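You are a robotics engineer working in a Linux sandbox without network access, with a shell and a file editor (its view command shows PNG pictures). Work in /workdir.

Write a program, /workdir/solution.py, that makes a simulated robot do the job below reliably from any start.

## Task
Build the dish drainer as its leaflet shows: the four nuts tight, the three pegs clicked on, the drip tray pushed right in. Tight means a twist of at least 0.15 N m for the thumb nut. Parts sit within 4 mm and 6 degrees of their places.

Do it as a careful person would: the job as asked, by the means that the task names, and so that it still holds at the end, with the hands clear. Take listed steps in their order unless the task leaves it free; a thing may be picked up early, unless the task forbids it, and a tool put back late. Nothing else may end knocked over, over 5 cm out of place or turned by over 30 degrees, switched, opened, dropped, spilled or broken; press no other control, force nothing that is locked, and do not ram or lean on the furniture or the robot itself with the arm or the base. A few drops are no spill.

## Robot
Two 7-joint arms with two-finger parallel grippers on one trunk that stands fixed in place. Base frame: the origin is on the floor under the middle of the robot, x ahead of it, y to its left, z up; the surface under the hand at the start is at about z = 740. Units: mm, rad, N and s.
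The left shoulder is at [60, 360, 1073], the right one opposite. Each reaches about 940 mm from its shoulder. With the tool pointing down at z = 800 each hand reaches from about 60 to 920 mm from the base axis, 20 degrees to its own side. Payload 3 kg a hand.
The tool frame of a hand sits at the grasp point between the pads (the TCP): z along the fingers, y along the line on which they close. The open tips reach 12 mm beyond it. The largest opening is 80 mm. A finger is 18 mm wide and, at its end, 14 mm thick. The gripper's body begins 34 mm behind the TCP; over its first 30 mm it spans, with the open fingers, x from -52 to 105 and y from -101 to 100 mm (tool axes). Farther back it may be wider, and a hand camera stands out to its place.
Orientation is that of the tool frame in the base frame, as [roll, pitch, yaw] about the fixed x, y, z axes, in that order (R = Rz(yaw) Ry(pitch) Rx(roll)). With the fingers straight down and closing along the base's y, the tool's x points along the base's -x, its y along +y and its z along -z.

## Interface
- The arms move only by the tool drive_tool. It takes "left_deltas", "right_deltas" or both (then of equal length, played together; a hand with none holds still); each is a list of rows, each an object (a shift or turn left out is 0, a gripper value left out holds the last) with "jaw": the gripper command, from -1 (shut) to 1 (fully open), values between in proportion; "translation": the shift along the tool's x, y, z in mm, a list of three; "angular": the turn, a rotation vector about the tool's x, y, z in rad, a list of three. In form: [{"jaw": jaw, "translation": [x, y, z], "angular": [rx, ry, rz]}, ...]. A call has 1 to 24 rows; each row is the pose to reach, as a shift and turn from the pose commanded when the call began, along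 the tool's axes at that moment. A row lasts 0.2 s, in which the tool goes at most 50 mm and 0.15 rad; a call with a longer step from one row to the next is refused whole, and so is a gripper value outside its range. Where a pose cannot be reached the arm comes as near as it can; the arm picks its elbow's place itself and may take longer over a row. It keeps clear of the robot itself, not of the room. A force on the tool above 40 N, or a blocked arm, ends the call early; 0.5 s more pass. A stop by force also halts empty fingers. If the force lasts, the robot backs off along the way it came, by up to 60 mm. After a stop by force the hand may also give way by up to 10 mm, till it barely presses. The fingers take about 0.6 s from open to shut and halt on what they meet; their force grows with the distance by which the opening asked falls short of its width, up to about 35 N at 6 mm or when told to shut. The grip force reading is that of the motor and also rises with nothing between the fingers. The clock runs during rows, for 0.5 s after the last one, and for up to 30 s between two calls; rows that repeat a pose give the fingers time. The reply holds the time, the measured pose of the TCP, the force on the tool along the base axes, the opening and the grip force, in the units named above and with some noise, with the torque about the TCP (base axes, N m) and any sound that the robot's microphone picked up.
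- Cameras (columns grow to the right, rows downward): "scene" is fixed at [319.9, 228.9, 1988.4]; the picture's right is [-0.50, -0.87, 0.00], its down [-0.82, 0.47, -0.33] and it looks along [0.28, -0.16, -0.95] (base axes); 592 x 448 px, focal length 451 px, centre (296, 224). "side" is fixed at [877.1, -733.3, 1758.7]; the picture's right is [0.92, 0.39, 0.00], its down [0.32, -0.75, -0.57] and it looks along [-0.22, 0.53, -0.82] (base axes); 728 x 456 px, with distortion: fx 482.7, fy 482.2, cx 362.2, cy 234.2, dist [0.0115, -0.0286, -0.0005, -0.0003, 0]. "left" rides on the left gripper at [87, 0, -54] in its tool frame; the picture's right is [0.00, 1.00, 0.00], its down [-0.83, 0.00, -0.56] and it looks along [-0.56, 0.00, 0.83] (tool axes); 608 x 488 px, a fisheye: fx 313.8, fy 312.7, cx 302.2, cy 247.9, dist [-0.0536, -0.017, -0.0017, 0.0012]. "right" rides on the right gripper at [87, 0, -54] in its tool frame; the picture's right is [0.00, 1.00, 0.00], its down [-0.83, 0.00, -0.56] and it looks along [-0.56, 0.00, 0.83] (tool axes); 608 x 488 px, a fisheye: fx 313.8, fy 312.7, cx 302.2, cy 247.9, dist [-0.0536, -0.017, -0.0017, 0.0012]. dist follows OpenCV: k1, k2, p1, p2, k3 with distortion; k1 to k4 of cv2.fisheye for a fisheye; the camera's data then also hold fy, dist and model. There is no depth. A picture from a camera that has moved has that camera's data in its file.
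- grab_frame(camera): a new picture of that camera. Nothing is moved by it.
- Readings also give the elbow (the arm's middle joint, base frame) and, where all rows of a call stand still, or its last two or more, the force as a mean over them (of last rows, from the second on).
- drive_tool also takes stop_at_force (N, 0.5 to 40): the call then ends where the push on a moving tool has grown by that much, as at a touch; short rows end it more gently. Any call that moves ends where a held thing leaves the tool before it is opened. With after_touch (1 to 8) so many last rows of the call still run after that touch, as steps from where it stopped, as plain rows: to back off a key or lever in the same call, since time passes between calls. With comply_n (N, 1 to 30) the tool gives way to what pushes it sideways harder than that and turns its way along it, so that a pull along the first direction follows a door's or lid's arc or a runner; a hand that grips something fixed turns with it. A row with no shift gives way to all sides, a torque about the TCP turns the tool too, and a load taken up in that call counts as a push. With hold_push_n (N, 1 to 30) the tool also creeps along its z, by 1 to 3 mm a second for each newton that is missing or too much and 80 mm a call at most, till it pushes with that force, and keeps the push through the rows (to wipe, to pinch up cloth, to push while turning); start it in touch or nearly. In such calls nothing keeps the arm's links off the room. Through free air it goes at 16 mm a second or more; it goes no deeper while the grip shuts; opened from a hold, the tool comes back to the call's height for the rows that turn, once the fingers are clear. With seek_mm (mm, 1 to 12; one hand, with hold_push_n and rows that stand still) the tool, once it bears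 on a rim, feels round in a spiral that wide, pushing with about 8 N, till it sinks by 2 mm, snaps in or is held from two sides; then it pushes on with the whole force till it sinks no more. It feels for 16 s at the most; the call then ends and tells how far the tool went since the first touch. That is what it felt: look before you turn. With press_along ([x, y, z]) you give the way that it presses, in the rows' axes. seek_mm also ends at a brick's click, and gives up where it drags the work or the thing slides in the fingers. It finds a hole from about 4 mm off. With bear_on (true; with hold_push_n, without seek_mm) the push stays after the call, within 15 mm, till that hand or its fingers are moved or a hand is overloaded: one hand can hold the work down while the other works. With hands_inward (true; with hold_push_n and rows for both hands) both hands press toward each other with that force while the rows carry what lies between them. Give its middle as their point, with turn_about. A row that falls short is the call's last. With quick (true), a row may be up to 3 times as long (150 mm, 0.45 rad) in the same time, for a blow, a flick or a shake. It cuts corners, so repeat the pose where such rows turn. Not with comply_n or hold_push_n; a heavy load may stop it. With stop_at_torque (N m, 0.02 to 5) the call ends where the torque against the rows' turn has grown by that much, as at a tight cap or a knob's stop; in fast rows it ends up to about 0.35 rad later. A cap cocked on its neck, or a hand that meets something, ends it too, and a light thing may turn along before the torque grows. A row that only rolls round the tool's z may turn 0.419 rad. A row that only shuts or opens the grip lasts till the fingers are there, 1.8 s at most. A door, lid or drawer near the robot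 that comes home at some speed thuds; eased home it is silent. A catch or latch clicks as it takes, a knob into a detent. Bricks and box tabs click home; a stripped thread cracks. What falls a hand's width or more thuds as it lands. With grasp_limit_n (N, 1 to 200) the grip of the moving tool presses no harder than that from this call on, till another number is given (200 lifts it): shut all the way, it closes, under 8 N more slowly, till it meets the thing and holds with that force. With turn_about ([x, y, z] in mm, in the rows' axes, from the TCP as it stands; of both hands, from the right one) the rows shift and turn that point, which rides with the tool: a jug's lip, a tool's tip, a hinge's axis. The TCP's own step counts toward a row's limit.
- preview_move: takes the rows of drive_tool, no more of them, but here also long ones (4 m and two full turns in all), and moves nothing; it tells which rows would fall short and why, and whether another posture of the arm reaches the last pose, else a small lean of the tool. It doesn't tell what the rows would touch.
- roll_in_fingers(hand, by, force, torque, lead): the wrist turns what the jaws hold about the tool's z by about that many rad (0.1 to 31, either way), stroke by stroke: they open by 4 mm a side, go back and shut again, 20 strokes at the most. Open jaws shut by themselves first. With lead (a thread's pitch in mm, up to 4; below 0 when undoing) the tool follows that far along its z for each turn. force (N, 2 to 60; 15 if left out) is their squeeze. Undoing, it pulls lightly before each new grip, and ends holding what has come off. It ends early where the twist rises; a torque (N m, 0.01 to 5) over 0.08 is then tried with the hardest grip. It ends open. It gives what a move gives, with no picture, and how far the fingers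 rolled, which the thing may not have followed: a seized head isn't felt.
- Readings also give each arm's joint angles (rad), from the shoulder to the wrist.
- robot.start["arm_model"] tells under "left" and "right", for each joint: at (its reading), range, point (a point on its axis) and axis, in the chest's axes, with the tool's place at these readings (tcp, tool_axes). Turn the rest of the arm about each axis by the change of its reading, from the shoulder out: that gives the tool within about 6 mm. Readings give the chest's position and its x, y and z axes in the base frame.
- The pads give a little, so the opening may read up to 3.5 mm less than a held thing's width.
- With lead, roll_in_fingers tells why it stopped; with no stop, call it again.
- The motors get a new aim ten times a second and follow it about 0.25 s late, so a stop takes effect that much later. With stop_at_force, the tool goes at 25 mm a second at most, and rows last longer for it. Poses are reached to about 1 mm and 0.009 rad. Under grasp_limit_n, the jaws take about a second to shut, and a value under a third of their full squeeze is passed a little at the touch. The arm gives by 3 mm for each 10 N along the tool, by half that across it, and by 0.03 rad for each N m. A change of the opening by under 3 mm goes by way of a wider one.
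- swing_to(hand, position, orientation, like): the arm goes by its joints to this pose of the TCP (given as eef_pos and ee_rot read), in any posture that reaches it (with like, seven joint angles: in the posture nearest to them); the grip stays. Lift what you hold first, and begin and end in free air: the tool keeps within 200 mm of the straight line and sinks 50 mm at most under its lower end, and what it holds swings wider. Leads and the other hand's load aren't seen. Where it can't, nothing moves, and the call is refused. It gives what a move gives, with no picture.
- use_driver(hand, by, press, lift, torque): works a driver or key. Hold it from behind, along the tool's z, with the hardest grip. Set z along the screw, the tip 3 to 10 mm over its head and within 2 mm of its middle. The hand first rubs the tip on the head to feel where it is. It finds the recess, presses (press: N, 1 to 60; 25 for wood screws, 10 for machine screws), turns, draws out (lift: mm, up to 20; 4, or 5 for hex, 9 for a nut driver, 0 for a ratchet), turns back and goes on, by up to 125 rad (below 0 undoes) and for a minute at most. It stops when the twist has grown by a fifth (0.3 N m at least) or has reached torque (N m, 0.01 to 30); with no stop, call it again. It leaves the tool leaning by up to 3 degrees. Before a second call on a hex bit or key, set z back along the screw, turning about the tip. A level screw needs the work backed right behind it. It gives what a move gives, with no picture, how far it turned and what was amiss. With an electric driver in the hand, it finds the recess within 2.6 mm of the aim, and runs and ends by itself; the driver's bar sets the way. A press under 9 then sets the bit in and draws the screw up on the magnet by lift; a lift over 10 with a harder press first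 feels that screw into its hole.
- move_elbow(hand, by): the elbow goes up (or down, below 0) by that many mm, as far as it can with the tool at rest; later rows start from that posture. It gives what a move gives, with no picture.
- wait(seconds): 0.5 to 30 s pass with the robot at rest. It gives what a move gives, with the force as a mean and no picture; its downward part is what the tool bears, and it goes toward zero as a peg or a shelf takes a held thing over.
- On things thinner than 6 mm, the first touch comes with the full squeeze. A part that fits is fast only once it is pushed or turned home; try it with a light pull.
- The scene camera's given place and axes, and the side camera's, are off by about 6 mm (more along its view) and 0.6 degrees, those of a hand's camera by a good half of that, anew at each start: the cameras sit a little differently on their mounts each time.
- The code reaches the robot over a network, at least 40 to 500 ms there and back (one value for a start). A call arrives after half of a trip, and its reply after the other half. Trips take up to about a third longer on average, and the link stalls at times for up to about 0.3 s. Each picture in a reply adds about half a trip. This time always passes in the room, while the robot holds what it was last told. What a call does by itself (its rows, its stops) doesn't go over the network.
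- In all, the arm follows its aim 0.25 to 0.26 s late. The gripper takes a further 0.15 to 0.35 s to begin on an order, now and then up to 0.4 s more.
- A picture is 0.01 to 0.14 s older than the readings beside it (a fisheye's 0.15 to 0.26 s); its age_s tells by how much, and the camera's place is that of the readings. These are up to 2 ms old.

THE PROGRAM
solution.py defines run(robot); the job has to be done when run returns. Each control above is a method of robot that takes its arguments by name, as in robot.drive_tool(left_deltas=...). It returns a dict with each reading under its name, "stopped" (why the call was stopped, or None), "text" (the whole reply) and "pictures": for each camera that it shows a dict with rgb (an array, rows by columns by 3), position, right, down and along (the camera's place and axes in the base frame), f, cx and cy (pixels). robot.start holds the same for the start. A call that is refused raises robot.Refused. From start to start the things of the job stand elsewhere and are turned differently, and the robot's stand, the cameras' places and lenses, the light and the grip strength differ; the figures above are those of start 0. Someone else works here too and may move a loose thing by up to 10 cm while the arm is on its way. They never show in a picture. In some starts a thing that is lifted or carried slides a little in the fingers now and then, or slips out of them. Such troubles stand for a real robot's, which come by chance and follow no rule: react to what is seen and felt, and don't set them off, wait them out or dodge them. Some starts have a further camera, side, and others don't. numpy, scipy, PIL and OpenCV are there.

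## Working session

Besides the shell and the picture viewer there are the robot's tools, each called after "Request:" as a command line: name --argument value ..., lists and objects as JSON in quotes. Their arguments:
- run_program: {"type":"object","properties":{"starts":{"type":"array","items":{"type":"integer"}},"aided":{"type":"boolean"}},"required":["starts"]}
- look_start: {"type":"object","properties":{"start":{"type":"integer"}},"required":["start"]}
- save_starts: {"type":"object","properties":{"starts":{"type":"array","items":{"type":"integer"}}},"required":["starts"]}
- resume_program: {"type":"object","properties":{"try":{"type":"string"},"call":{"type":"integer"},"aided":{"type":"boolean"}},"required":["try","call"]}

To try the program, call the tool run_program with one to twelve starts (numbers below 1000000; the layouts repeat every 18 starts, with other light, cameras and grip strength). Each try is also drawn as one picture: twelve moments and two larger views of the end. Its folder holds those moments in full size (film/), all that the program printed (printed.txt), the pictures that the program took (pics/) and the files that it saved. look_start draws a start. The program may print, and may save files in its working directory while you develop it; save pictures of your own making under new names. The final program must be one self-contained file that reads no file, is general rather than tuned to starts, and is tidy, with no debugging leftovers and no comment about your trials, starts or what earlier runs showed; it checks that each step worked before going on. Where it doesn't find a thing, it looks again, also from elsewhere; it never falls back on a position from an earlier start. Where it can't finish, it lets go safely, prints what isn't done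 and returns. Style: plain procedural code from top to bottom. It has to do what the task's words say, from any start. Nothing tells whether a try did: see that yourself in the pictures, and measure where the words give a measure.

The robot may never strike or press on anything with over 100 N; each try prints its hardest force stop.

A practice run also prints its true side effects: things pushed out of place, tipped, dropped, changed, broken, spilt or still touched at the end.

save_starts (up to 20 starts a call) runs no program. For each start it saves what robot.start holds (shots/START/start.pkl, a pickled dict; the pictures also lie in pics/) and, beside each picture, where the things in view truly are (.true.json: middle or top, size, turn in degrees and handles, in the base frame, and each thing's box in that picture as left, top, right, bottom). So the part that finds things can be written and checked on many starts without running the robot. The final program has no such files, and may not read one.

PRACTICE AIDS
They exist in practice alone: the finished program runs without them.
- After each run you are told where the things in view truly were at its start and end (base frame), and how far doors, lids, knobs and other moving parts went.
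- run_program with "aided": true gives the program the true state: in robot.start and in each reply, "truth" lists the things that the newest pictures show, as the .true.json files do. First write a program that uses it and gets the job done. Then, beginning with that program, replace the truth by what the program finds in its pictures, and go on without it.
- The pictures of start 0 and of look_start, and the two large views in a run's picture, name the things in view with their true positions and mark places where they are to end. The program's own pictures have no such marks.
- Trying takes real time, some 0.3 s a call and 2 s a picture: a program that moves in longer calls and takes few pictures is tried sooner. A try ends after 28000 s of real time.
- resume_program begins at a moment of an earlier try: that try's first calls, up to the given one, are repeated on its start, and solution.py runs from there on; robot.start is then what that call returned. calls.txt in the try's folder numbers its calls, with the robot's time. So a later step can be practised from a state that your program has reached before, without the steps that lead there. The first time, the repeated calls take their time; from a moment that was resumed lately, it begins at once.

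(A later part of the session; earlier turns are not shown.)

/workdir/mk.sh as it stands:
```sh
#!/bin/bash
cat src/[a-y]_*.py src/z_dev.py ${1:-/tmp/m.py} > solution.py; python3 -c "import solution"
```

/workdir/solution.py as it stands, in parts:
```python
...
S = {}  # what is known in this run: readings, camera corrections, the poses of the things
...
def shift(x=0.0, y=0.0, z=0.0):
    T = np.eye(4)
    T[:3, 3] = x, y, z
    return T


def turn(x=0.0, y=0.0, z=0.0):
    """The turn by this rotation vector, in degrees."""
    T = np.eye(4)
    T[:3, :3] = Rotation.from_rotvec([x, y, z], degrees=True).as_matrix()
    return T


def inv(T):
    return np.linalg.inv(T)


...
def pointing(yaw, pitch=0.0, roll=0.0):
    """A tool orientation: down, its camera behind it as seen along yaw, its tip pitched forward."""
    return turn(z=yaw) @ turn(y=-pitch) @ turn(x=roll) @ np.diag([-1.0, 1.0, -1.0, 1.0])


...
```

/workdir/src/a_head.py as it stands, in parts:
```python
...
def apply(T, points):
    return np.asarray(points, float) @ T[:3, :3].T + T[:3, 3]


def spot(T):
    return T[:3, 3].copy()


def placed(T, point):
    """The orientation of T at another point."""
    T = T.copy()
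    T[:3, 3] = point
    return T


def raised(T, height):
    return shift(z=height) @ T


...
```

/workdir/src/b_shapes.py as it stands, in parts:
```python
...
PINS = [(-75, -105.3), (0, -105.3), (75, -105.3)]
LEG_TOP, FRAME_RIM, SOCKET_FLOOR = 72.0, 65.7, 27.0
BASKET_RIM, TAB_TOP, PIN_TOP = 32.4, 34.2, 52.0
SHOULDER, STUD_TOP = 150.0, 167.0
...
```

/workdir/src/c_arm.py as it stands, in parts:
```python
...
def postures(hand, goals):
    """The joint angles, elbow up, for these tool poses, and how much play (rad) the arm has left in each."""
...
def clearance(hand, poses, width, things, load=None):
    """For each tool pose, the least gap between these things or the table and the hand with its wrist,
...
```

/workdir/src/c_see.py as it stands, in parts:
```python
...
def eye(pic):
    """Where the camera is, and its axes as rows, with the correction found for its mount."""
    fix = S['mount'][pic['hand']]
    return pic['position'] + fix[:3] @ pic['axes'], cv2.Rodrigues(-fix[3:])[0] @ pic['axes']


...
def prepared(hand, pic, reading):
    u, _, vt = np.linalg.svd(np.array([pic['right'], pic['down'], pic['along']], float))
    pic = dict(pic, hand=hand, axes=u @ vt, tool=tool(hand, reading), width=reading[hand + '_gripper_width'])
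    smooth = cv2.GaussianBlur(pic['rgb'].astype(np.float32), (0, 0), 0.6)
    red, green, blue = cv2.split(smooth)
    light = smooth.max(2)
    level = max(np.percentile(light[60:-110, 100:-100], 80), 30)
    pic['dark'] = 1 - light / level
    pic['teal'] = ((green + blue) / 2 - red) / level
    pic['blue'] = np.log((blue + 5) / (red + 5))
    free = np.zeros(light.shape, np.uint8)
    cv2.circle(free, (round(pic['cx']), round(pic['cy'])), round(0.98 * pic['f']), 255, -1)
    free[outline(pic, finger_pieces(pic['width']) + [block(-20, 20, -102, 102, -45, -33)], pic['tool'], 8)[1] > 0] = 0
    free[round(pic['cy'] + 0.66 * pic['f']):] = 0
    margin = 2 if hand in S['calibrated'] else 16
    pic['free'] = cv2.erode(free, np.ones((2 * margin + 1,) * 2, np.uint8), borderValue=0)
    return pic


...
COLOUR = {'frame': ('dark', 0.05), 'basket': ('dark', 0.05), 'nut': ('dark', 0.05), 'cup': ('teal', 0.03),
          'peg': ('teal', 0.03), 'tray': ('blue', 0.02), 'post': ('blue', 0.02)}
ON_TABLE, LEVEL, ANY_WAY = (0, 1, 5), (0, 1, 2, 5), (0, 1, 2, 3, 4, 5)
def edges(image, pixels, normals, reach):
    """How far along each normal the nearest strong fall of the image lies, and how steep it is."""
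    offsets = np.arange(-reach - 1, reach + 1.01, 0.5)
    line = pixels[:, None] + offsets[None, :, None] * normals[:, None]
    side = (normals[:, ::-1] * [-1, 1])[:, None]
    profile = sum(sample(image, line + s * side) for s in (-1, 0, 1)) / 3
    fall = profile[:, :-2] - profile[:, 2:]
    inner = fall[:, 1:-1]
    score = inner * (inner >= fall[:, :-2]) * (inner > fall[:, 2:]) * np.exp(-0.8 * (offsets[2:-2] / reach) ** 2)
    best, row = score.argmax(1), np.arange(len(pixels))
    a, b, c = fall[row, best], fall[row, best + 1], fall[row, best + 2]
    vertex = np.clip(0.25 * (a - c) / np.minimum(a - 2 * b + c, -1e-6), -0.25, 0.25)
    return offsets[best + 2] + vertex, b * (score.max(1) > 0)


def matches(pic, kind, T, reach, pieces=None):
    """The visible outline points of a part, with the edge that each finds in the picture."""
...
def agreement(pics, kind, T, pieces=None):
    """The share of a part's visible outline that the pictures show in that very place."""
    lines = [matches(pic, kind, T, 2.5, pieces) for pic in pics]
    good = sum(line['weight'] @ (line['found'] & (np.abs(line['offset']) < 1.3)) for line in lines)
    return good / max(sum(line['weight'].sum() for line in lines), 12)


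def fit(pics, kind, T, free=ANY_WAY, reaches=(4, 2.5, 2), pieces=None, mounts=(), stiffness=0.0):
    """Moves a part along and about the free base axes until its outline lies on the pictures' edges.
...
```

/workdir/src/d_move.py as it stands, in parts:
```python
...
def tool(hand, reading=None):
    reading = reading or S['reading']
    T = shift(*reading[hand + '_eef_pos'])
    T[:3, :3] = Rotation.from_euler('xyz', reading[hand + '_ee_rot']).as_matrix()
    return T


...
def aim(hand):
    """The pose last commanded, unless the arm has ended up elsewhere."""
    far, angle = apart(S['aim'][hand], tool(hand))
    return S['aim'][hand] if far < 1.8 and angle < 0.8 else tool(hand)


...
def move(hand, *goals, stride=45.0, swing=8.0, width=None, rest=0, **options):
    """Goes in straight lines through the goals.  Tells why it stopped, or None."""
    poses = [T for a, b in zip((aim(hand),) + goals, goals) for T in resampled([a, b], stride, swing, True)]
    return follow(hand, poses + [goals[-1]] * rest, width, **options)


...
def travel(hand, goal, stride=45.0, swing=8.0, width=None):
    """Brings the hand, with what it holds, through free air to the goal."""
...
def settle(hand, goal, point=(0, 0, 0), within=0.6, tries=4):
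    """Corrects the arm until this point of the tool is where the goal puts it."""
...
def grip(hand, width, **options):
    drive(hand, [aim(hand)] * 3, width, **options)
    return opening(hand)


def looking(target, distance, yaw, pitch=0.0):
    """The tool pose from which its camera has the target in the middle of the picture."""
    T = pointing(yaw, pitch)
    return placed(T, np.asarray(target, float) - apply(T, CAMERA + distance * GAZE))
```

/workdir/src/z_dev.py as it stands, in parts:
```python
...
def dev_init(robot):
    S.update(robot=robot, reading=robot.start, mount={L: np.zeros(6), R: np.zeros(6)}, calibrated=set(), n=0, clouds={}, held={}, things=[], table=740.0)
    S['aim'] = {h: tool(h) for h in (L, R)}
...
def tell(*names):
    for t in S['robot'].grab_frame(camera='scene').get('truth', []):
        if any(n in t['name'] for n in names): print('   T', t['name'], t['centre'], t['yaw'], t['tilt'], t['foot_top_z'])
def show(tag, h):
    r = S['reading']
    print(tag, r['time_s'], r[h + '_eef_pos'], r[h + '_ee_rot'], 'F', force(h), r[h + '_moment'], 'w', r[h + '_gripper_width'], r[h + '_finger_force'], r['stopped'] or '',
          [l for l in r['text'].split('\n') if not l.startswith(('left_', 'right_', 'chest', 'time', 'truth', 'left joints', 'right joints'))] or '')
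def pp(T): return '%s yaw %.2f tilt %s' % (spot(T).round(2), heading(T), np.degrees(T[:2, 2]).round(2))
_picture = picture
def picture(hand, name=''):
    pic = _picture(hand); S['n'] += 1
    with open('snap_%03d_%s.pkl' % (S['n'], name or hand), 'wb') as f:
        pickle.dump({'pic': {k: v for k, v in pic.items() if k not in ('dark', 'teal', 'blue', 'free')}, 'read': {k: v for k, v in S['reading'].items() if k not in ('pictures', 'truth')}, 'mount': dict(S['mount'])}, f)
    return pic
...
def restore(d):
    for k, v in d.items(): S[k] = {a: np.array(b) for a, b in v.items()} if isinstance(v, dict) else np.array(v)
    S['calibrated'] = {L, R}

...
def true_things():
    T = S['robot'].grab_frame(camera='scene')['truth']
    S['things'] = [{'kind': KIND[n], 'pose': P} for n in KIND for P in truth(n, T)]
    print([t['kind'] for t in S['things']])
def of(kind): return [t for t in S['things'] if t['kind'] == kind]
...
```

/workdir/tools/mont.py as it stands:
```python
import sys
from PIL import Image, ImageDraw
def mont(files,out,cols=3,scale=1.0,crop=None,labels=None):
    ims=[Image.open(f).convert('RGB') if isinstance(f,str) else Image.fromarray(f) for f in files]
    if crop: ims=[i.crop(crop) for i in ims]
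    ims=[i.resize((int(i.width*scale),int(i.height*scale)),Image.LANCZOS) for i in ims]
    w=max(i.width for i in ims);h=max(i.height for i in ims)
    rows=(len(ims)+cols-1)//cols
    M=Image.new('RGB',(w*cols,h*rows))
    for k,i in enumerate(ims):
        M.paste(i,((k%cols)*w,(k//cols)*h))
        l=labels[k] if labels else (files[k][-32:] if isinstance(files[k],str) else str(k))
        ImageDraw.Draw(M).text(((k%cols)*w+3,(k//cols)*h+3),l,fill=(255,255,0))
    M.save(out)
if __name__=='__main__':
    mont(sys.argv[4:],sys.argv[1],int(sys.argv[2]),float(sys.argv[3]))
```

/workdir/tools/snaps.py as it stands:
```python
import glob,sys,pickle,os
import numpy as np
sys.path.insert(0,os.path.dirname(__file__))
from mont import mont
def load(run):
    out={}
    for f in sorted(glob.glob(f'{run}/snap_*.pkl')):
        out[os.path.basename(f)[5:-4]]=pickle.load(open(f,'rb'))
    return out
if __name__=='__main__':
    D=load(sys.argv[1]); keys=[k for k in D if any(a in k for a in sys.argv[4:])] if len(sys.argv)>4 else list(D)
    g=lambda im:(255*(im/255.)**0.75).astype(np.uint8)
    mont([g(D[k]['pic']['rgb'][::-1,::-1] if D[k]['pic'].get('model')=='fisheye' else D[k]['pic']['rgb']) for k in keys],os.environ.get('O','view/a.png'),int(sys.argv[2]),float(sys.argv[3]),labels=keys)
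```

View /workdir/view/a.png

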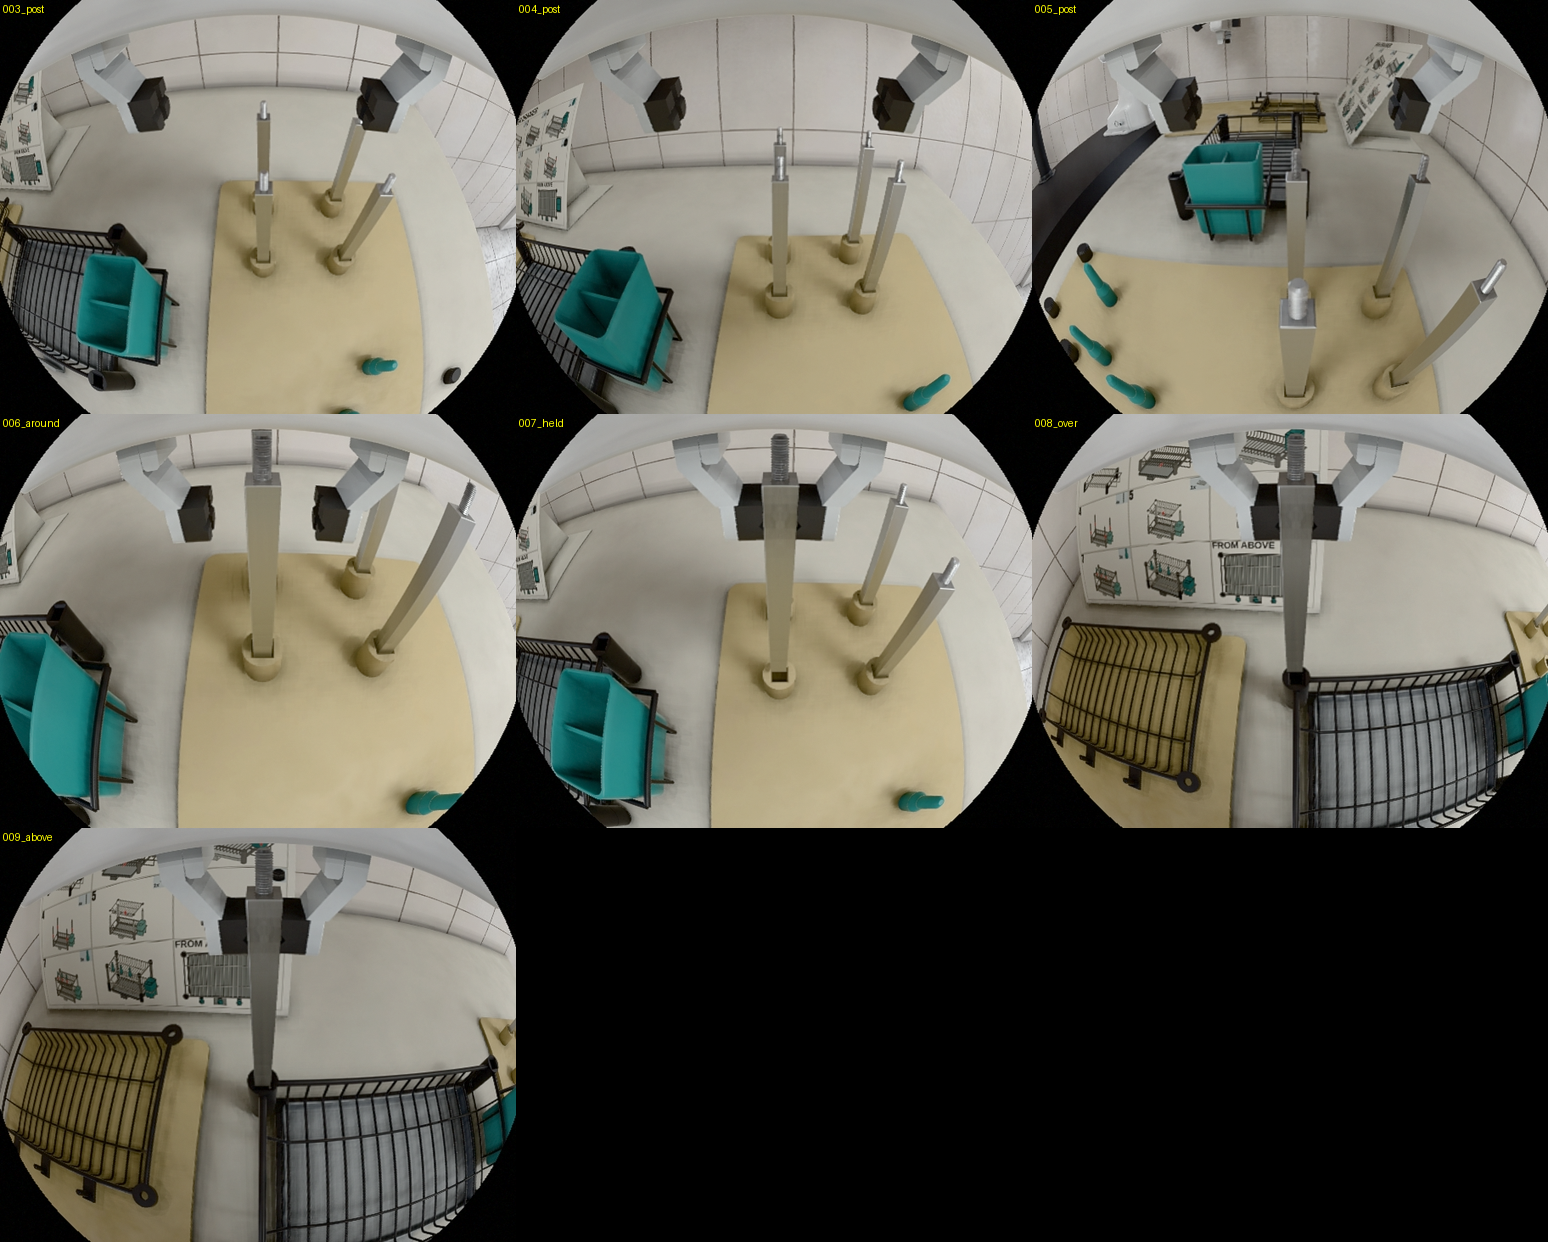

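```bash
cd /workdir && python3 - <<'E'
s=open('/workdir/src/c_see.py').read()
s=s.replace("""    fall = profile[:, :-2] - profile[:, 2:]
""","""    fall = profile[:, :-2] - profile[:, 2:]
    if fall.ndim == 3:
        fall = np.linalg.norm(fall, axis=2)
""").replace("'post': ('blue', 0.02)","'post': ('any', 0.05)").replace("    free = np.zeros(light.shape","    pic['any'] = smooth / level\n    free = np.zeros(light.shape")
open('/workdir/src/c_see.py','w').write(s)
s=open('/workdir/src/b_shapes.py').read()
s=s.replace("72.0, 65.7, 27.0","72.0, 65.7, 30.0")
open('/workdir/src/b_shapes.py','w').write(s)
s=open('/workdir/src/z_dev.py').read()
s=s.replace("('dark', 'teal', 'blue', 'free')","('dark', 'teal', 'blue', 'free', 'any')")
s=s.replace("""r['stopped'] or '',
          [l for l in r['text'].split('\\n') if not l.startswith((""","""(r['stopped'] or '')[:60],
          [l for l in r['text'].split('\\n') if not l.startswith(('stopped', """)
open('/workdir/src/z_dev.py','w').write(s)
E
./mk.sh; cat tools/shape.py; cat > tools/dev.py <<'E'
import sys,pickle,types,time
sys.path.insert(0,'/workdir'); sys.path.insert(0,'/workdir/tools')
from solution import *
import solution
from snaps import load
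from mont import mont
S.update(mount={L:np.zeros(6),R:np.zeros(6)},calibrated={L,R},clouds={},table=740.0,held={},things=[])
def pics_of(run,*names):
    D=load(run); out=[]
    for k,d in D.items():
        if not names or any(n in k for n in names):
            if 'mount' in d: S['mount']=dict(d['mount'])
            p=prepared(d['pic']['hand'],d['pic'],d['read']); p['name']=k; out.append(p)
    return out
def draw(pic,items,size=None,zoom=2,reach=2.5):
    im=cv2.resize((255*(pic['rgb']/255.)**0.75).astype(np.uint8),None,fx=zoom,fy=zoom,interpolation=cv2.INTER_CUBIC); allp=[]
    for kind,T in items:
        m=matches(pic,kind,T,reach)
        for px,o,f in zip(m['pixel'],m['offset'],m['found']):
            c=(0,255,0) if f and abs(o)<1.3 else (255,0,0)
            x,y=np.round((px+.5)*zoom-.5).astype(int); im[max(y,0):y+1+(zoom>2),max(x,0):x+1+(zoom>2)]=c
        allp.append(m['pixel'])
    if size:
        P=np.vstack(allp); c=(P.min(0)+P.max(0))/2*zoom if len(P) else np.array([300,240])*zoom
        x=int(np.clip(c[0]-size/2,0,im.shape[1]-size)); y=int(np.clip(c[1]-size/2,0,im.shape[0]-size)); im=im[y:y+size,x:x+size]
    return np.ascontiguousarray(im[::-1,::-1])
E
cat > /tmp/t.py <<'E'
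import sys; sys.path.insert(0,'/workdir/tools')
from dev import *
P=shift(641,-340,748)@turn(z=-90)
pics=pics_of('runs/014_start12','post','around')
for p in pics: 
    Q=fit([p],'post',P,ON_TABLE); print(pp(Q),agreement([p],'post',Q))
Q=fit(pics,'post',P,ON_TABLE); print(pp(Q),agreement(pics,'post',Q)); print(pp(fit(pics,'post',Q,ANY_WAY)))
ims=[draw(p,[('post',Q)],640) for p in pics[1:]]
G=shift(0,0,138)@pointing(90)
for p in pics_of('runs/014_start12','held','over','above'):
    H=p['tool']@inv(G); Q=fit([p],'post',H); print(p['name'],pp(inv(H)@Q),agreement([p],'post',Q)); ims.append(draw(p,[('post',Q)],640))
mont(ims,'view/a.png',3,0.8)
E
python3 /tmp/t.py
```

```text
import sys; sys.path.insert(0,'tools')
from snaps import *
from geo import *
from scipy.optimize import least_squares
exec(open('src/fit.py').read())
np.set_printoptions(suppress=True,linewidth=200)
def TT(p):
    T=np.eye(4);T[:3,:3]=Rot.from_rotvec([p[4],p[5],0]).as_matrix()@Rz(p[3]);T[:3,3]=p[:3];return T
def valid(pic):
    m=np.zeros(pic['rgb'].shape[:2],np.uint8); cv2.circle(m,(int(pic['cx']),int(pic['cy'])),292,255,-1); m[405:]=0; m[330:,80:215]=0; m[330:,400:530]=0; m[:4]=0; return m
def dark(pic):
    g=pic['rgb'].astype(np.float32).max(2); return -cv2.GaussianBlur(g,(0,0),0.6)/np.percentile(g[100:380,150:450],80)
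def fit(model,shape,free,pose,pfree,pics,corrs,cfree,feat=dark,reaches=(6,4,3,2,2),least=0.05,signed=True,draw=None,use=None):
    shape=dict(shape);pose=np.array(pose,float);corrs={k:np.array(v,float) for k,v in corrs.items()};bias=0.
    imgs=[feat(p) for p,_ in pics]
    for reach in reaches:
        obs=[]
        for (p,h),img in zip(pics,imgs):
            o,mask=outlines(model(**shape),TT(pose),p,corrs[h])
            ok=(sample(mask,o['uv']+2.0*o['n'])<30)&(sample(mask,o['uv']+3.5*o['n'])<30)&(sample(valid(p),o['uv'])>250)
            if use is not None: ok&=use(o['own'])
            o={k:v[ok] for k,v in o.items()}
            off,ok=find_edges(img,o['uv'],o['n'],reach,least,signed)
            o['m']=o['uv']+off[:,None]*o['n'];obs.append({k:v[ok] for k,v in o.items()})
        def unpack(x):
            sh=dict(shape);sh.update(zip(free,x[:len(free)]));k=len(free);ps=pose.copy();ps[pfree]=x[k:k+len(pfree)];k+=len(pfree);cs=dict(corrs)
            for h in cfree: cs[h]=x[k:k+6];k+=6
            return sh,ps,cs,x[k]
        def res(x,split=False):
            sh,ps,cs,b=unpack(x);T=TT(ps);V=np.vstack(model(**sh))@T[:3,:3].T+T[:3,3]
            r=[((project(p,V[o['i']]*(1-o['t'][:,None])+V[o['j']]*o['t'][:,None],cs[h])-o['m'])*o['n']).sum(1)+b for (p,h),o in zip(pics,obs)]
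            return r if split else np.concatenate(r+[0.3*(x[:len(free)]-x0[:len(free)])])
        x0=np.concatenate([[shape[k] for k in free],pose[pfree]]+[corrs[h] for h in cfree]+[[bias]])
        r=least_squares(res,x0,loss='cauchy',f_scale=reach/6,x_scale='jac',max_nfev=8)
        rr=res(r.x,True)
        shape,pose,corrs,bias=unpack(r.x)
    print({k:round(float(shape[k]),2) for k in free});print('pose',pose[:3].round(2),np.degrees(pose[3:]).round(2),'bias',round(bias,2));print({k:(v*[1,1,1,1e3,1e3,1e3]).round(2) for k,v in corrs.items()})
    print([(len(a),round(float(np.median(np.abs(a))),2)) for a in rr if len(a)])
    if draw:
        ims=[]
        for (p,h) in pics:
            o,mask=outlines(model(**shape),TT(pose),p,corrs[h],1.0)
            im=cv2.resize((255*(p['rgb']/255.)**0.6).astype(np.uint8),None,fx=2,fy=2,interpolation=cv2.INTER_CUBIC)
            for u in o['uv'][sample(mask,o['uv']+1.5*o['n'])<128]:
                x,y=int(round(u[0]*2+.5)),int(round(u[1]*2+.5))
                if 0<=x<im.shape[1] and 0<=y<im.shape[0]: im[y,x]=(255,0,0)
            ims.append(im[::-1,::-1])
        fit.ims=ims
    return shape,pose,corrs
[ 643.91 -339.99  748.  ] yaw -90.61 tilt [0. 0.] 0.6650667580570887
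[ 636.09 -338.77  748.  ] yaw -79.31 tilt [0. 0.] 0.47084327814298077
[ 640.97 -341.5   748.  ] yaw -90.39 tilt [0. 0.] 0.7465720260412336
[ 639.45 -339.98  748.  ] yaw -89.80 tilt [0. 0.] 0.6792937083500002
[ 640.92 -339.97  748.  ] yaw -89.72 tilt [0. 0.] 0.6583584290992219
[ 640.94 -340.04  747.3 ] yaw -90.05 tilt [0.01 0.02]
007_held [ 0.29  0.48 -1.62] yaw 0.29 tilt [0.06 0.26] 0.8987168762065237
008_over [ 0.28  0.61 -1.38] yaw -0.26 tilt [-0.1   0.02] 0.9112522569687216
009_above [-0.46  1.19 -2.24] yaw 2.00 tilt [0.16 0.9 ] 0.9746280608405226
```

View /workdir/view/a.png

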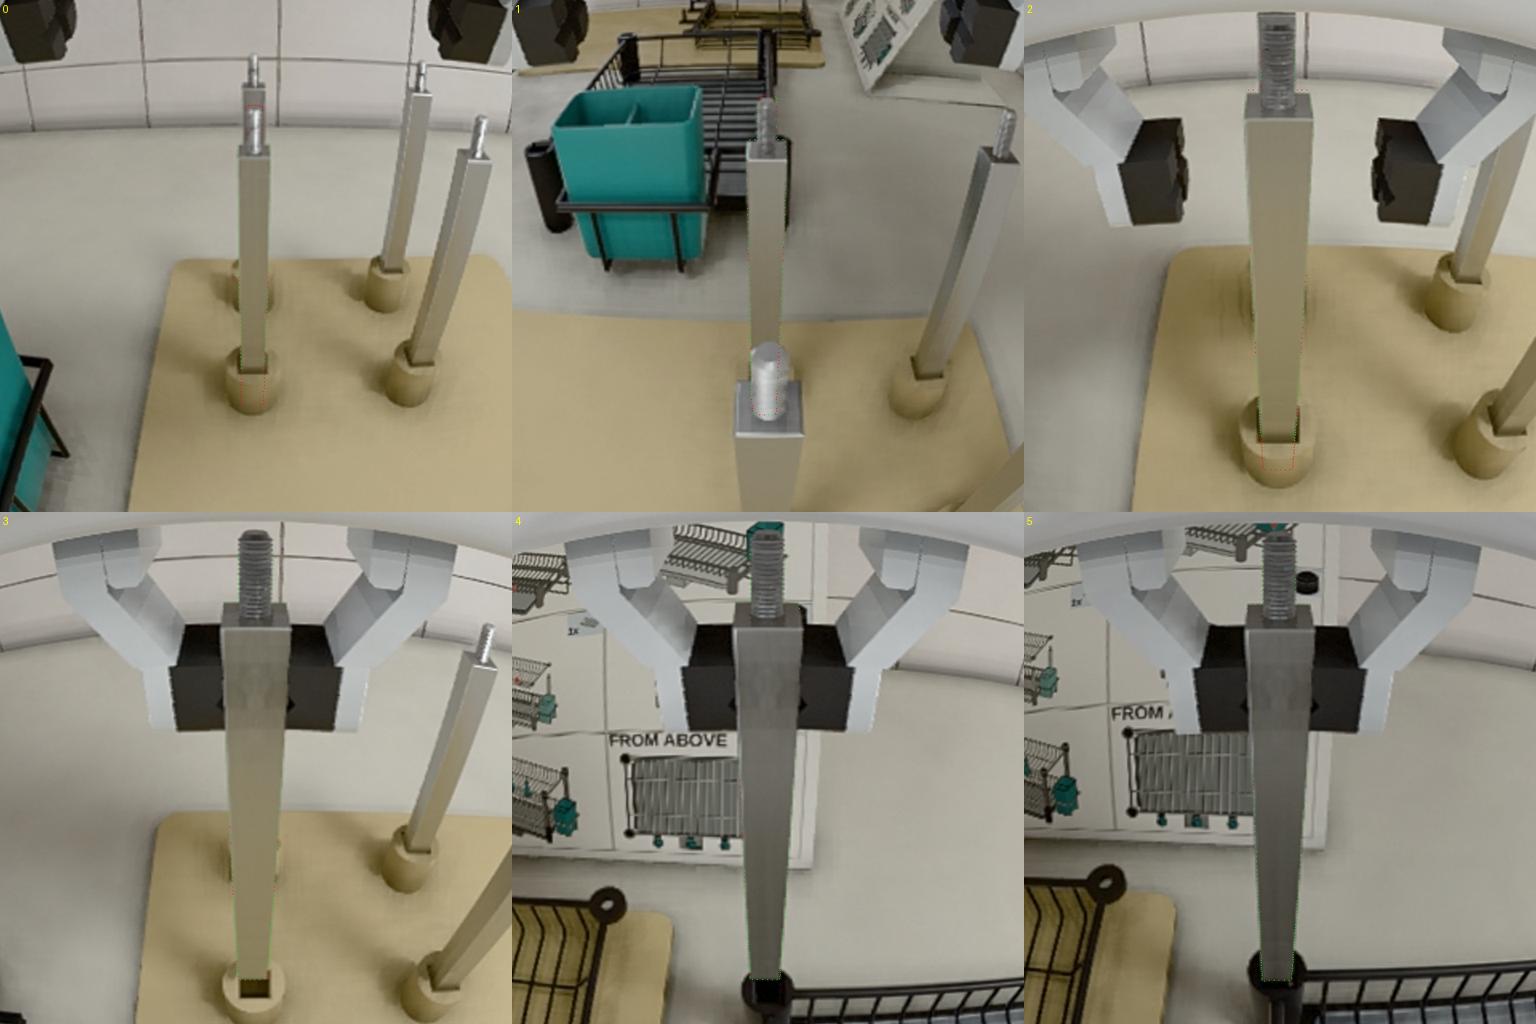

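```bash
cd /workdir
cat > /tmp/m.py <<'E'
MOUNT={'mount': {'left': [-0.08891, -1.82702, -4.96695, -0.01112, -0.00041, -0.00136], 'right': [0.76391, -0.42494, 3.66418, -0.00383, 0.00952, -0.00069]}}
def run(robot):
    dev_init(robot); restore(MOUNT)
    grip(R,30); move(R,raised(aim(R),60)); true_things()
    frame=of('frame')[0]; F=frame['pose']=shift(563.04,-39.23,740)@turn(z=-89.85)
    posts=sorted([t for t in of('post') if t['pose'][2,3]<755],key=lambda t:(round(t['pose'][0,3],-1),-t['pose'][1,3]))
    for post,(x,y) in zip(posts,[(-140,-85),(140,85),(140,-85)]):
        P=post['pose']; pics=[]
        for yaw in (-40,40):
            travel(R,looking(spot(P)+[0,0,130],190,yaw,5),width=60); pics.append(picture(R,'post'))
        P=fit(pics,'post',P,ON_TABLE); print('post',pp(P),agreement(pics,'post',P))
        G=shift(0,0,138)@pointing(90); g=P@G
        travel(R,raised(g,50),width=40); move(R,g,stride=15,rest=1,stop_at_force=10); settle(R,g); grip(R,0); show('shut',R); G=inv(P)@tool(R); G[1,1]=G[1,1]
        G=shift(0,G[1,3],G[2,3])@pointing(90)
        move(R,raised(g,50),stride=10)
        post['grip']=G; S['held'][R]=post
        goal=F@shift(x,y,72)
        travel(R,raised(goal,20)@G,stride=30)
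        move(R,raised(goal,4)@G,stride=8,rest=1); settle(R,raised(goal,4)@G,(0,0,138),0.3); print(pp(inv(goal)@tool(R)@inv(G)))
        move(R,raised(aim(R),-50),stride=5,rest=1,stop_at_force=5); show('down',R); print(pp(inv(goal)@tool(R)@inv(G)))
        grip(R,30); move(R,raised(aim(R),60)); S['held'].clear(); post['pose']=raised(goal,-42)
    tell('post','frame')
    pics=[]
    for yaw in (10,100):
        travel(R,looking(spot(F)+[0,0,150],230,yaw,0),width=80); pics.append(picture(R,'posts'))
    for t in of('post'):
        Q=fit(pics,'post',t['pose'],(0,1)); print('post',pp(inv(F)@Q),agreement(pics,'post',Q))
    travel(R,placed(pointing(0),[420,-420,1000]))
    basket=of('basket')[0]; B=basket['pose']; pics=[]
    for yaw in (-40,40):
        travel(L,looking(spot(B),250,yaw,5),width=80); pics.append(picture(L,'basket'))
    B=fit(pics,'basket',B,ON_TABLE); print('basket',pp(B),agreement(pics,'basket',B))
    for x,depth,tilt in ((33.7,5,8),(25.3,14,12),(33.7,14,12),(25.3,9,8)):
        G=shift(x,-85,BASKET_RIM)@turn(x=tilt)@shift(0,0,-depth)@pointing(0); g=B@G; print('---',x,depth,tilt,postures(L,[g])[1],clearance(L,[g],24,[basket]))
        travel(L,g@shift(z=-45),width=24); move(L,g,stride=10,rest=1,stop_at_force=10); grip(L,0); show('shut',L)
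        move(L,raised(g,50),stride=8,rest=3); show('lift',L)
        p=picture(L,'held'); H=fit([p],'basket',tool(L)@inv(G),ANY_WAY,(16,12,8,6,4,3,2,2)); print('held',pp(H),agreement([p],'basket',H))
        move(L,raised(g,50)@shift(x=40),raised(g,50),stride=25,rest=4); tell('basket')
        p=picture(L,'held'); H=fit([p],'basket',H,ANY_WAY,(8,6,4,3,2,2)); print('held',pp(H),agreement([p],'basket',H))
        move(L,raised(g,-2),stride=8,rest=1,stop_at_force=8); grip(L,24); move(L,aim(L)@shift(z=-50))
        p=picture(L,'put'); B=basket['pose']=fit([p],'basket',B,ON_TABLE,(8,6,4,2)); print('basket',pp(B),agreement([p],'basket',B))
E
./mk.sh
```

```text
(no output)
```

Request:
resume_program --try "014_start12" --call 138 --aided true

```text
start 12: the program ran to its end; ended at 472 s after 116 calls; force stops 0; side effects: none; picture: runs/015_start12/film.png
truly, at the start (base frame, mm): drainer frame middle [502.0, -79.0, 776.0], turned -22.0 degrees; drainer drip tray middle [383.0, 348.0, 760.0], turned -92.0 degrees; square post middle [641.0, -340.0, 831.0], turned -90.0 degrees; square post middle [640.0, -430.0, 831.0], turned -90.0 degrees; square post middle [721.0, -340.0, 831.0], turned -90.0 degrees; square post middle [720.0, -430.0, 831.0], turned -90.0 degrees; upper basket middle [624.0, 340.0, 774.0], turned -92.0 degrees; drainer cutlery cup middle [523.0, -349.0, 798.0], turned 154.0 degrees; thumb nut middle [337.0, -292.0, 757.0], turned -147.0 degrees; thumb nut middle [322.0, -405.0, 757.0], turned -170.0 degrees; thumb nut middle [391.0, -450.0, 757.0], turned -177.0 degrees; thumb nut middle [448.0, -595.0, 749.0], turned -39.0 degrees; glass peg middle [425.0, -354.0, 779.0], turned -164.0 degrees; glass peg middle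 [445.0, -432.0, 779.0], turned 44.0 degrees; glass peg middle [507.0, -461.0, 779.0], turned -176.0 degrees; parts board middle [540.0, -409.0, 759.0], turned -90.0 degrees
truly, at the end (base frame, mm): drainer frame middle [563.0, -67.0, 776.0], turned -90.0 degrees; drainer drip tray middle [548.0, -40.0, 752.0], turned -90.0 degrees; square post middle [648.0, 101.0, 853.0], turned -90.0 degrees; square post middle [478.0, 101.0, 853.0], turned -90.0 degrees; square post middle [648.0, -179.0, 853.0], turned -90.0 degrees; square post middle [478.0, -179.0, 853.0], turned -90.0 degrees; upper basket middle [629.0, 344.0, 774.0], turned -92.0 degrees; drainer cutlery cup middle [561.0, -212.0, 807.0], turned 91.0 degrees; thumb nut middle [337.0, -292.0, 757.0], turned -147.0 degrees; thumb nut middle [322.0, -405.0, 757.0], turned -170.0 degrees; thumb nut middle [391.0, -450.0, 757.0], turned -177.0 degrees; thumb nut middle [448.0, -595.0, 749.0], turned -39.0 degrees; glass peg middle [425.0, -354.0, 779.0], turned -164.0 degrees; glass peg middle [445.0, -432.0, 779.0], turned 44.0 degrees; glass peg middle [507.0, -461.0, 779.0], turned -176.0 degrees; parts board middle [504.0, 344.0, 744.0], turned -92.0 degrees
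.54] [10.03]
   travel left [540.82 308.77 820.01] elbow [ 228.26  341.48 1352.42] [224.1, 313.1, 1352.2] 
shut 392.9 [547.2, 308.7, 776.0] [3.003, 0.0, 1.538] F [0.23 0.17 0.25] [0.04, 0.13, 0.01] w 5.7 28.7  
lift 396.2 [547.6, 308.5, 825.1] [3.004, -0.002, 1.54] F [ 0.18 -0.14 -4.65] [-0.16, 0.38, -0.02] w 5.5 28.9  
held [630.54 339.79 789.97] yaw -91.77 tilt [4.59 0.06] 0.9470755827682322
   T upper basket [624.0, 341.0, 817.0] -92.0 5 [782.0, 852.0]
held [630.   340.9  789.36] yaw -91.74 tilt [4.66 0.1 ] 0.9530677033067673
basket [631.89 340.61 748.  ] yaw -91.57 tilt [0. 0.] 0.9723963701621923
--- 25.3 14 12 [0.53] [1.29]
   travel left [539.79 317.82 810.72] elbow [ 237.1   343.88 1347.06] [235.0, 321.0, 1346.0] 
shut 413.8 [549.0, 315.7, 766.3] [2.941, 0.0, 1.548] F [-1.05 -0.33  0.59] [0.29, 0.37, 0.12] w 3.1 28.7  
lift 417.1 [548.3, 319.2, 817.7] [2.934, 0.005, 1.547] F [-0.15  0.12 -5.03] [-0.15, 0.4, 0.0] w 3.1 29.0  
held [633.6  344.22 804.76] yaw -91.06 tilt [-4.15  0.35] 0.9660023403107584
   T upper basket [624.0, 340.0, 830.0] -92.0 4 [795.0, 865.0]
held [634.9  340.55 803.54] yaw -91.70 tilt [-4.26 -0.14] 0.9627136985467998
basket [634.22 341.89 748.  ] yaw -91.76 tilt [0. 0.] 0.9734533045239647
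--- 33.7 14 12 [0.53] [2.07]
   travel left [541.78 311.01 810.72] elbow [ 237.95  338.39 1346.13] [235.6, 313.0, 1344.6] 
shut 435.2 [551.0, 309.5, 766.2] [2.944, -0.005, 1.54] F [-0.92 -0.17  0.54] [-0.31, 0.4, -0.03] w 2.8 29.0  
lift 438.4 [550.9, 310.0, 815.8] [2.929, -0.007, 1.537] F [ 0.13  0.08 -4.83] [-0.17, 0.4, -0.01] w 2.8 29.3  
held [636.55 342.06 803.42] yaw -91.68 tilt [-4.41  0.06] 0.9595494669684246
   T upper basket [626.0, 342.0, 830.0] -92.0 4 [795.0, 865.0]
held [636.04 341.83 803.79] yaw -91.70 tilt [-4.4   0.09] 0.9581852777902669
basket [636.31 342.65 748.  ] yaw -91.80 tilt [0. 0.] 0.9788320473351917
--- 25.3 9 8 [0.54] [3.05]
   travel left [545.55 320.19 816.05] elbow [ 234.29  343.97 1348.86] [233.1, 318.2, 1350.7] 
shut 456.8 [552.2, 319.6, 770.8] [3.01, -0.007, 1.538] F [-0.7  -0.01  0.4 ] [0.31, 0.23, 0.09] w 2.9 28.8  
lift 460.1 [551.7, 318.9, 820.2] [3.002, -0.005, 1.536] F [-0.13  0.05 -4.86] [-0.11, 0.39, 0.01] w 3.0 28.9  
held [636.55 341.69 797.47] yaw -91.77 tilt [-0.35  0.16] 0.957269883656436
   T upper basket [629.0, 341.0, 824.0] -92.0 0 [797.0, 852.0]
held [637.24 341.4  797.6 ] yaw -91.78 tilt [-0.32  0.16] 0.9587442391178538
basket [636.65 344.1  748.  ] yaw -91.80 tilt [0. 0.] 0.9595326365529343
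```

```bash
cd /workdir && grep -v travel runs/015_start12/printed.txt | head -32 | cut -c1-200; tail -2 runs/015_start12/calls.txt; O=view/a.png python3 tools/snaps.py runs/015_start12 3 0.85 posts basket 020 021
```

```text
['frame', 'tray', 'basket', 'cup', 'post', 'post', 'post', 'post', 'nut', 'nut', 'nut', 'nut', 'peg', 'peg', 'peg']
post [ 640.34 -430.05  748.  ] yaw -92.64 tilt [0. 0.] 0.6018438938982651
shut 262.5 [640.0, -429.8, 885.5] [-3.14, 0.003, 3.091] F [ 0.    0.25 -0.05] [-0.01, 0.0, -0.04] w 11.8 28.7  
[0.52 0.01 4.6 ] yaw 0.23 tilt [ 0.09 -0.06]
down 283.4 [477.6, 100.6, 907.6] [-3.14, 0.0, -3.136] F [0.1 0.5 0.6] [0.03, -0.07, 0.0] w 11.8 29.0 stopped in row 14 (right hand): the force on the tool change 
[  0.16   0.28 -41.9 ] yaw 0.17 tilt [-0.09 -0.  ]
post [ 720.98 -340.53  748.  ] yaw -89.76 tilt [0. 0.] 0.6235365042466485
shut 304.4 [721.0, -340.5, 886.0] [-3.138, 0.0, -3.136] F [-0.09  0.26  0.09] [0.01, -0.02, 0.0] w 11.9 28.7  
[ 0.82 -0.45  4.1 ] yaw 0.06 tilt [0.32 0.17]
down 321.5 [648.5, -180.2, 908.2] [3.135, -0.002, -3.138] F [ 1.6 -0.8  0.1] [0.01, -0.1, -0.02] w 11.9 28.9 stopped in row 14 (right hand): the force on the tool change 
[  0.28  -0.21 -41.8 ] yaw 0.06 tilt [0.38 0.11]
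post [ 720.58 -430.49  748.  ] yaw -90.31 tilt [0. 0.] 0.6466732940483838
shut 341.5 [720.6, -430.5, 886.8] [-3.14, 0.002, 3.134] F [0.03 0.22 0.05] [0.04, -0.01, 0.04] w 12.2 28.7  
[ 0.27 -0.44  4.1 ] yaw -0.13 tilt [-0.09  0.17]
down 360.8 [478.8, -179.4, 908.7] [-3.14, -0.003, 3.142] F [ 0.  -0.4 -0.5] [0.03, 0.04, 0.02] w 12.2 29.4 stopped in row 14 (right hand): the force on the tool change 
[  0.17  -0.04 -42.1 ] yaw -0.13 tilt [-0.09  0.17]
   T drainer frame [563.0, -67.0, 776.0] -90.0 0 [740.0, 812.0]
   T square post [648.0, 101.0, 853.0] -90.0 0 [770.0, 937.0]
   T square post [478.0, 101.0, 853.0] -90.0 0 [770.0, 937.0]
   T square post [648.0, -179.0, 853.0] -90.0 0 [770.0, 937.0]
   T square post [478.0, -179.0, 853.0] -90.0 0 [770.0, 937.0]
post [-140.7    85.52   30.  ] yaw -0.15 tilt [0. 0.] 0.6068714868469999
post [-140.4   -85.42   30.  ] yaw 0.00 tilt [0. 0.] 0.7128237103592868
post [139.66  84.69  30.  ] yaw 0.00 tilt [0. 0.] 0.6544090821625385
post [140.55 -84.88  30.  ] yaw 0.00 tilt [0. 0.] 0.6628908400604057
basket [632.41 339.58 748.  ] yaw -91.82 tilt [0. 0.] 0.9945518544716503
--- 33.7 5 8 [0.54] [10.03]
shut 392.9 [547.2, 308.7, 776.0] [3.003, 0.0, 1.538] F [0.23 0.17 0.25] [0.04, 0.13, 0.01] w 5.7 28.7  
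lift 396.2 [547.6, 308.5, 825.1] [3.004, -0.002, 1.54] F [ 0.18 -0.14 -4.65] [-0.16, 0.38, -0.02] w 5.5 28.9  
held [630.54 339.79 789.97] yaw -91.77 tilt [4.59 0.06] 0.9470755827682322
   T upper basket [624.0, 341.0, 817.0] -92.0 5 [782.0, 852.0]
held [630.   340.9  789.36] yaw -91.74 tilt [4.66 0.1 ] 0.9530677033067673
253 471.3 s drive_tool
254 471.5 s grab_frame
```

View /workdir/view/a.png

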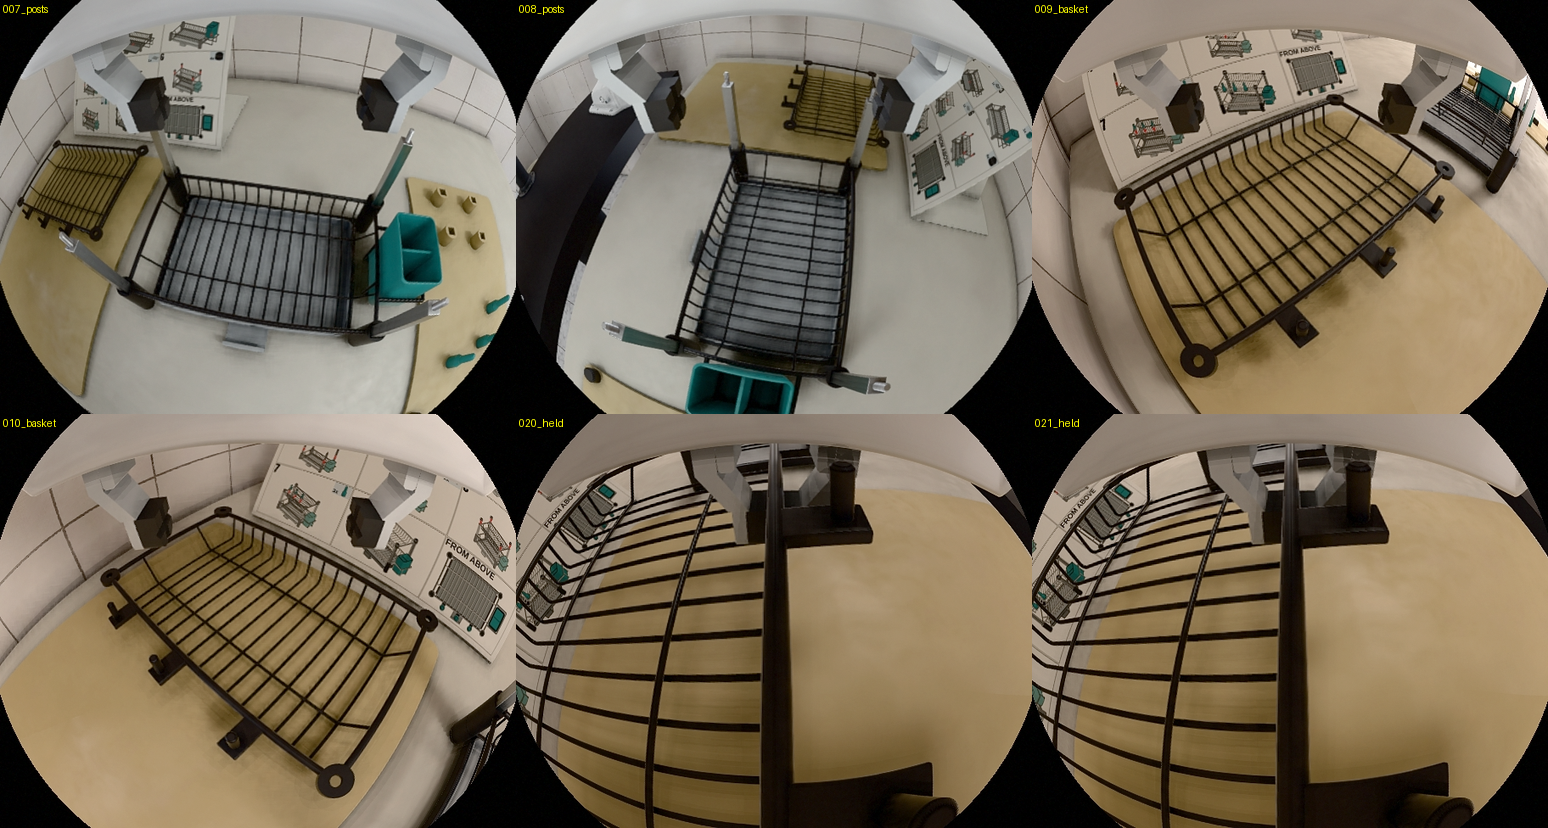

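```bash
cd /workdir
cat > /tmp/m.py <<'E'
MOUNT={'mount': {'left': [-0.08891, -1.82702, -4.96695, -0.01112, -0.00041, -0.00136], 'right': [0.76391, -0.42494, 3.66418, -0.00383, 0.00952, -0.00069]}}
def run(robot):
    dev_init(robot); restore(MOUNT); true_things()
    frame=of('frame')[0]; F=frame['pose']=shift(563.04,-39.23,740)@turn(z=-89.85)
    basket=of('basket')[0]; B=shift(636.65,344.1,748)@turn(z=-91.8)
    G=shift(25.3,-85,BASKET_RIM)@turn(x=7.7)@shift(0,0,-10)@pointing(0); g=B@G
    travel(L,g@shift(z=-45),width=24); move(L,g,stride=10,rest=1,stop_at_force=10); grip(L,0); show('shut',L)
    move(L,raised(g,50),stride=8,rest=1); basket['grip']=G; S['held'][L]=basket
    goal=F@shift(0,0,SOCKET_FLOOR+SHOULDER-BASKET_RIM+3)
    travel(L,raised(goal,70)@G,stride=25,swing=4)
    move(L,raised(goal,24)@G,stride=10,rest=2)
    for k in range(2):
        p=picture(L,'held'); H=fit([p],'basket',tool(L)@inv(G),ANY_WAY,(8,6,4,3,2,2)); print('held',pp(inv(goal)@H),agreement([p],'basket',H))
        G=inv(H)@tool(L); move(L,raised(goal,22)@G,stride=5,rest=1); settle(L,raised(goal,22)@G,inv(G)[:3,3],0.3); print(pp(inv(goal)@tool(L)@inv(G)))
    tell('basket')
    for h in (15,10,5,0,-4):
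        move(L,raised(goal,h)@G,stride=3,rest=2,stop_at_force=4); show('down %d'%h,L); print(pp(inv(goal)@tool(L)@inv(G)))
        if S['reading']['stopped']: break
    picture(L,'on'); tell('basket')
    grip(L,24); move(L,aim(L)@shift(z=-50)); tell('basket'); S['held'].clear(); basket['pose']=goal
    travel(L,looking(spot(goal)+[0,0,30],230,0,0),width=80); p=picture(L,'done'); H=fit([p],'basket',goal); print('placed',pp(inv(goal)@H),agreement([p],'basket',H))
    travel(L,placed(pointing(0),[420,400,1000]))
    nut=sorted(of('nut'),key=lambda t:t['pose'][0,3])[2]; N=placed(np.eye(4),spot(nut['pose'])); pics=[]
    for yaw,pitch in ((-50,-10),(90,0)):
        travel(R,looking(spot(N)+[0,0,10],150,yaw,pitch),width=60); pics.append(picture(R,'nut'))
    N=fit(pics,'nut',N,(0,1)); print('nut',pp(N),agreement(pics,'nut',N))
    G=shift(0,0,13.5)@pointing(0); g=N@G
    travel(R,raised(g,60),width=45); move(R,g,stride=15,rest=1,stop_at_force=10); settle(R,g); picture(R,'around'); grip(R,0); show('shut',R)
    move(R,raised(g,80),stride=15,rest=2); p=picture(R,'nutheld'); nut['grip']=G; S['held'][R]=nut
    top=placed(np.eye(4),apply(F,[140,-85,SOCKET_FLOOR+STUD_TOP]))
    travel(R,raised(top,25)@G); move(R,raised(top,4)@G,stride=8,rest=1); settle(R,raised(top,4)@G,within=0.3); picture(R,'overstud')
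    move(R,raised(aim(R),-20),stride=2,rest=2,stop_at_force=3); show('touch',R); print(pp(inv(top)@tool(R)@inv(G))); picture(R,'onstud')
E
./mk.sh
```

```text
(no output)
```

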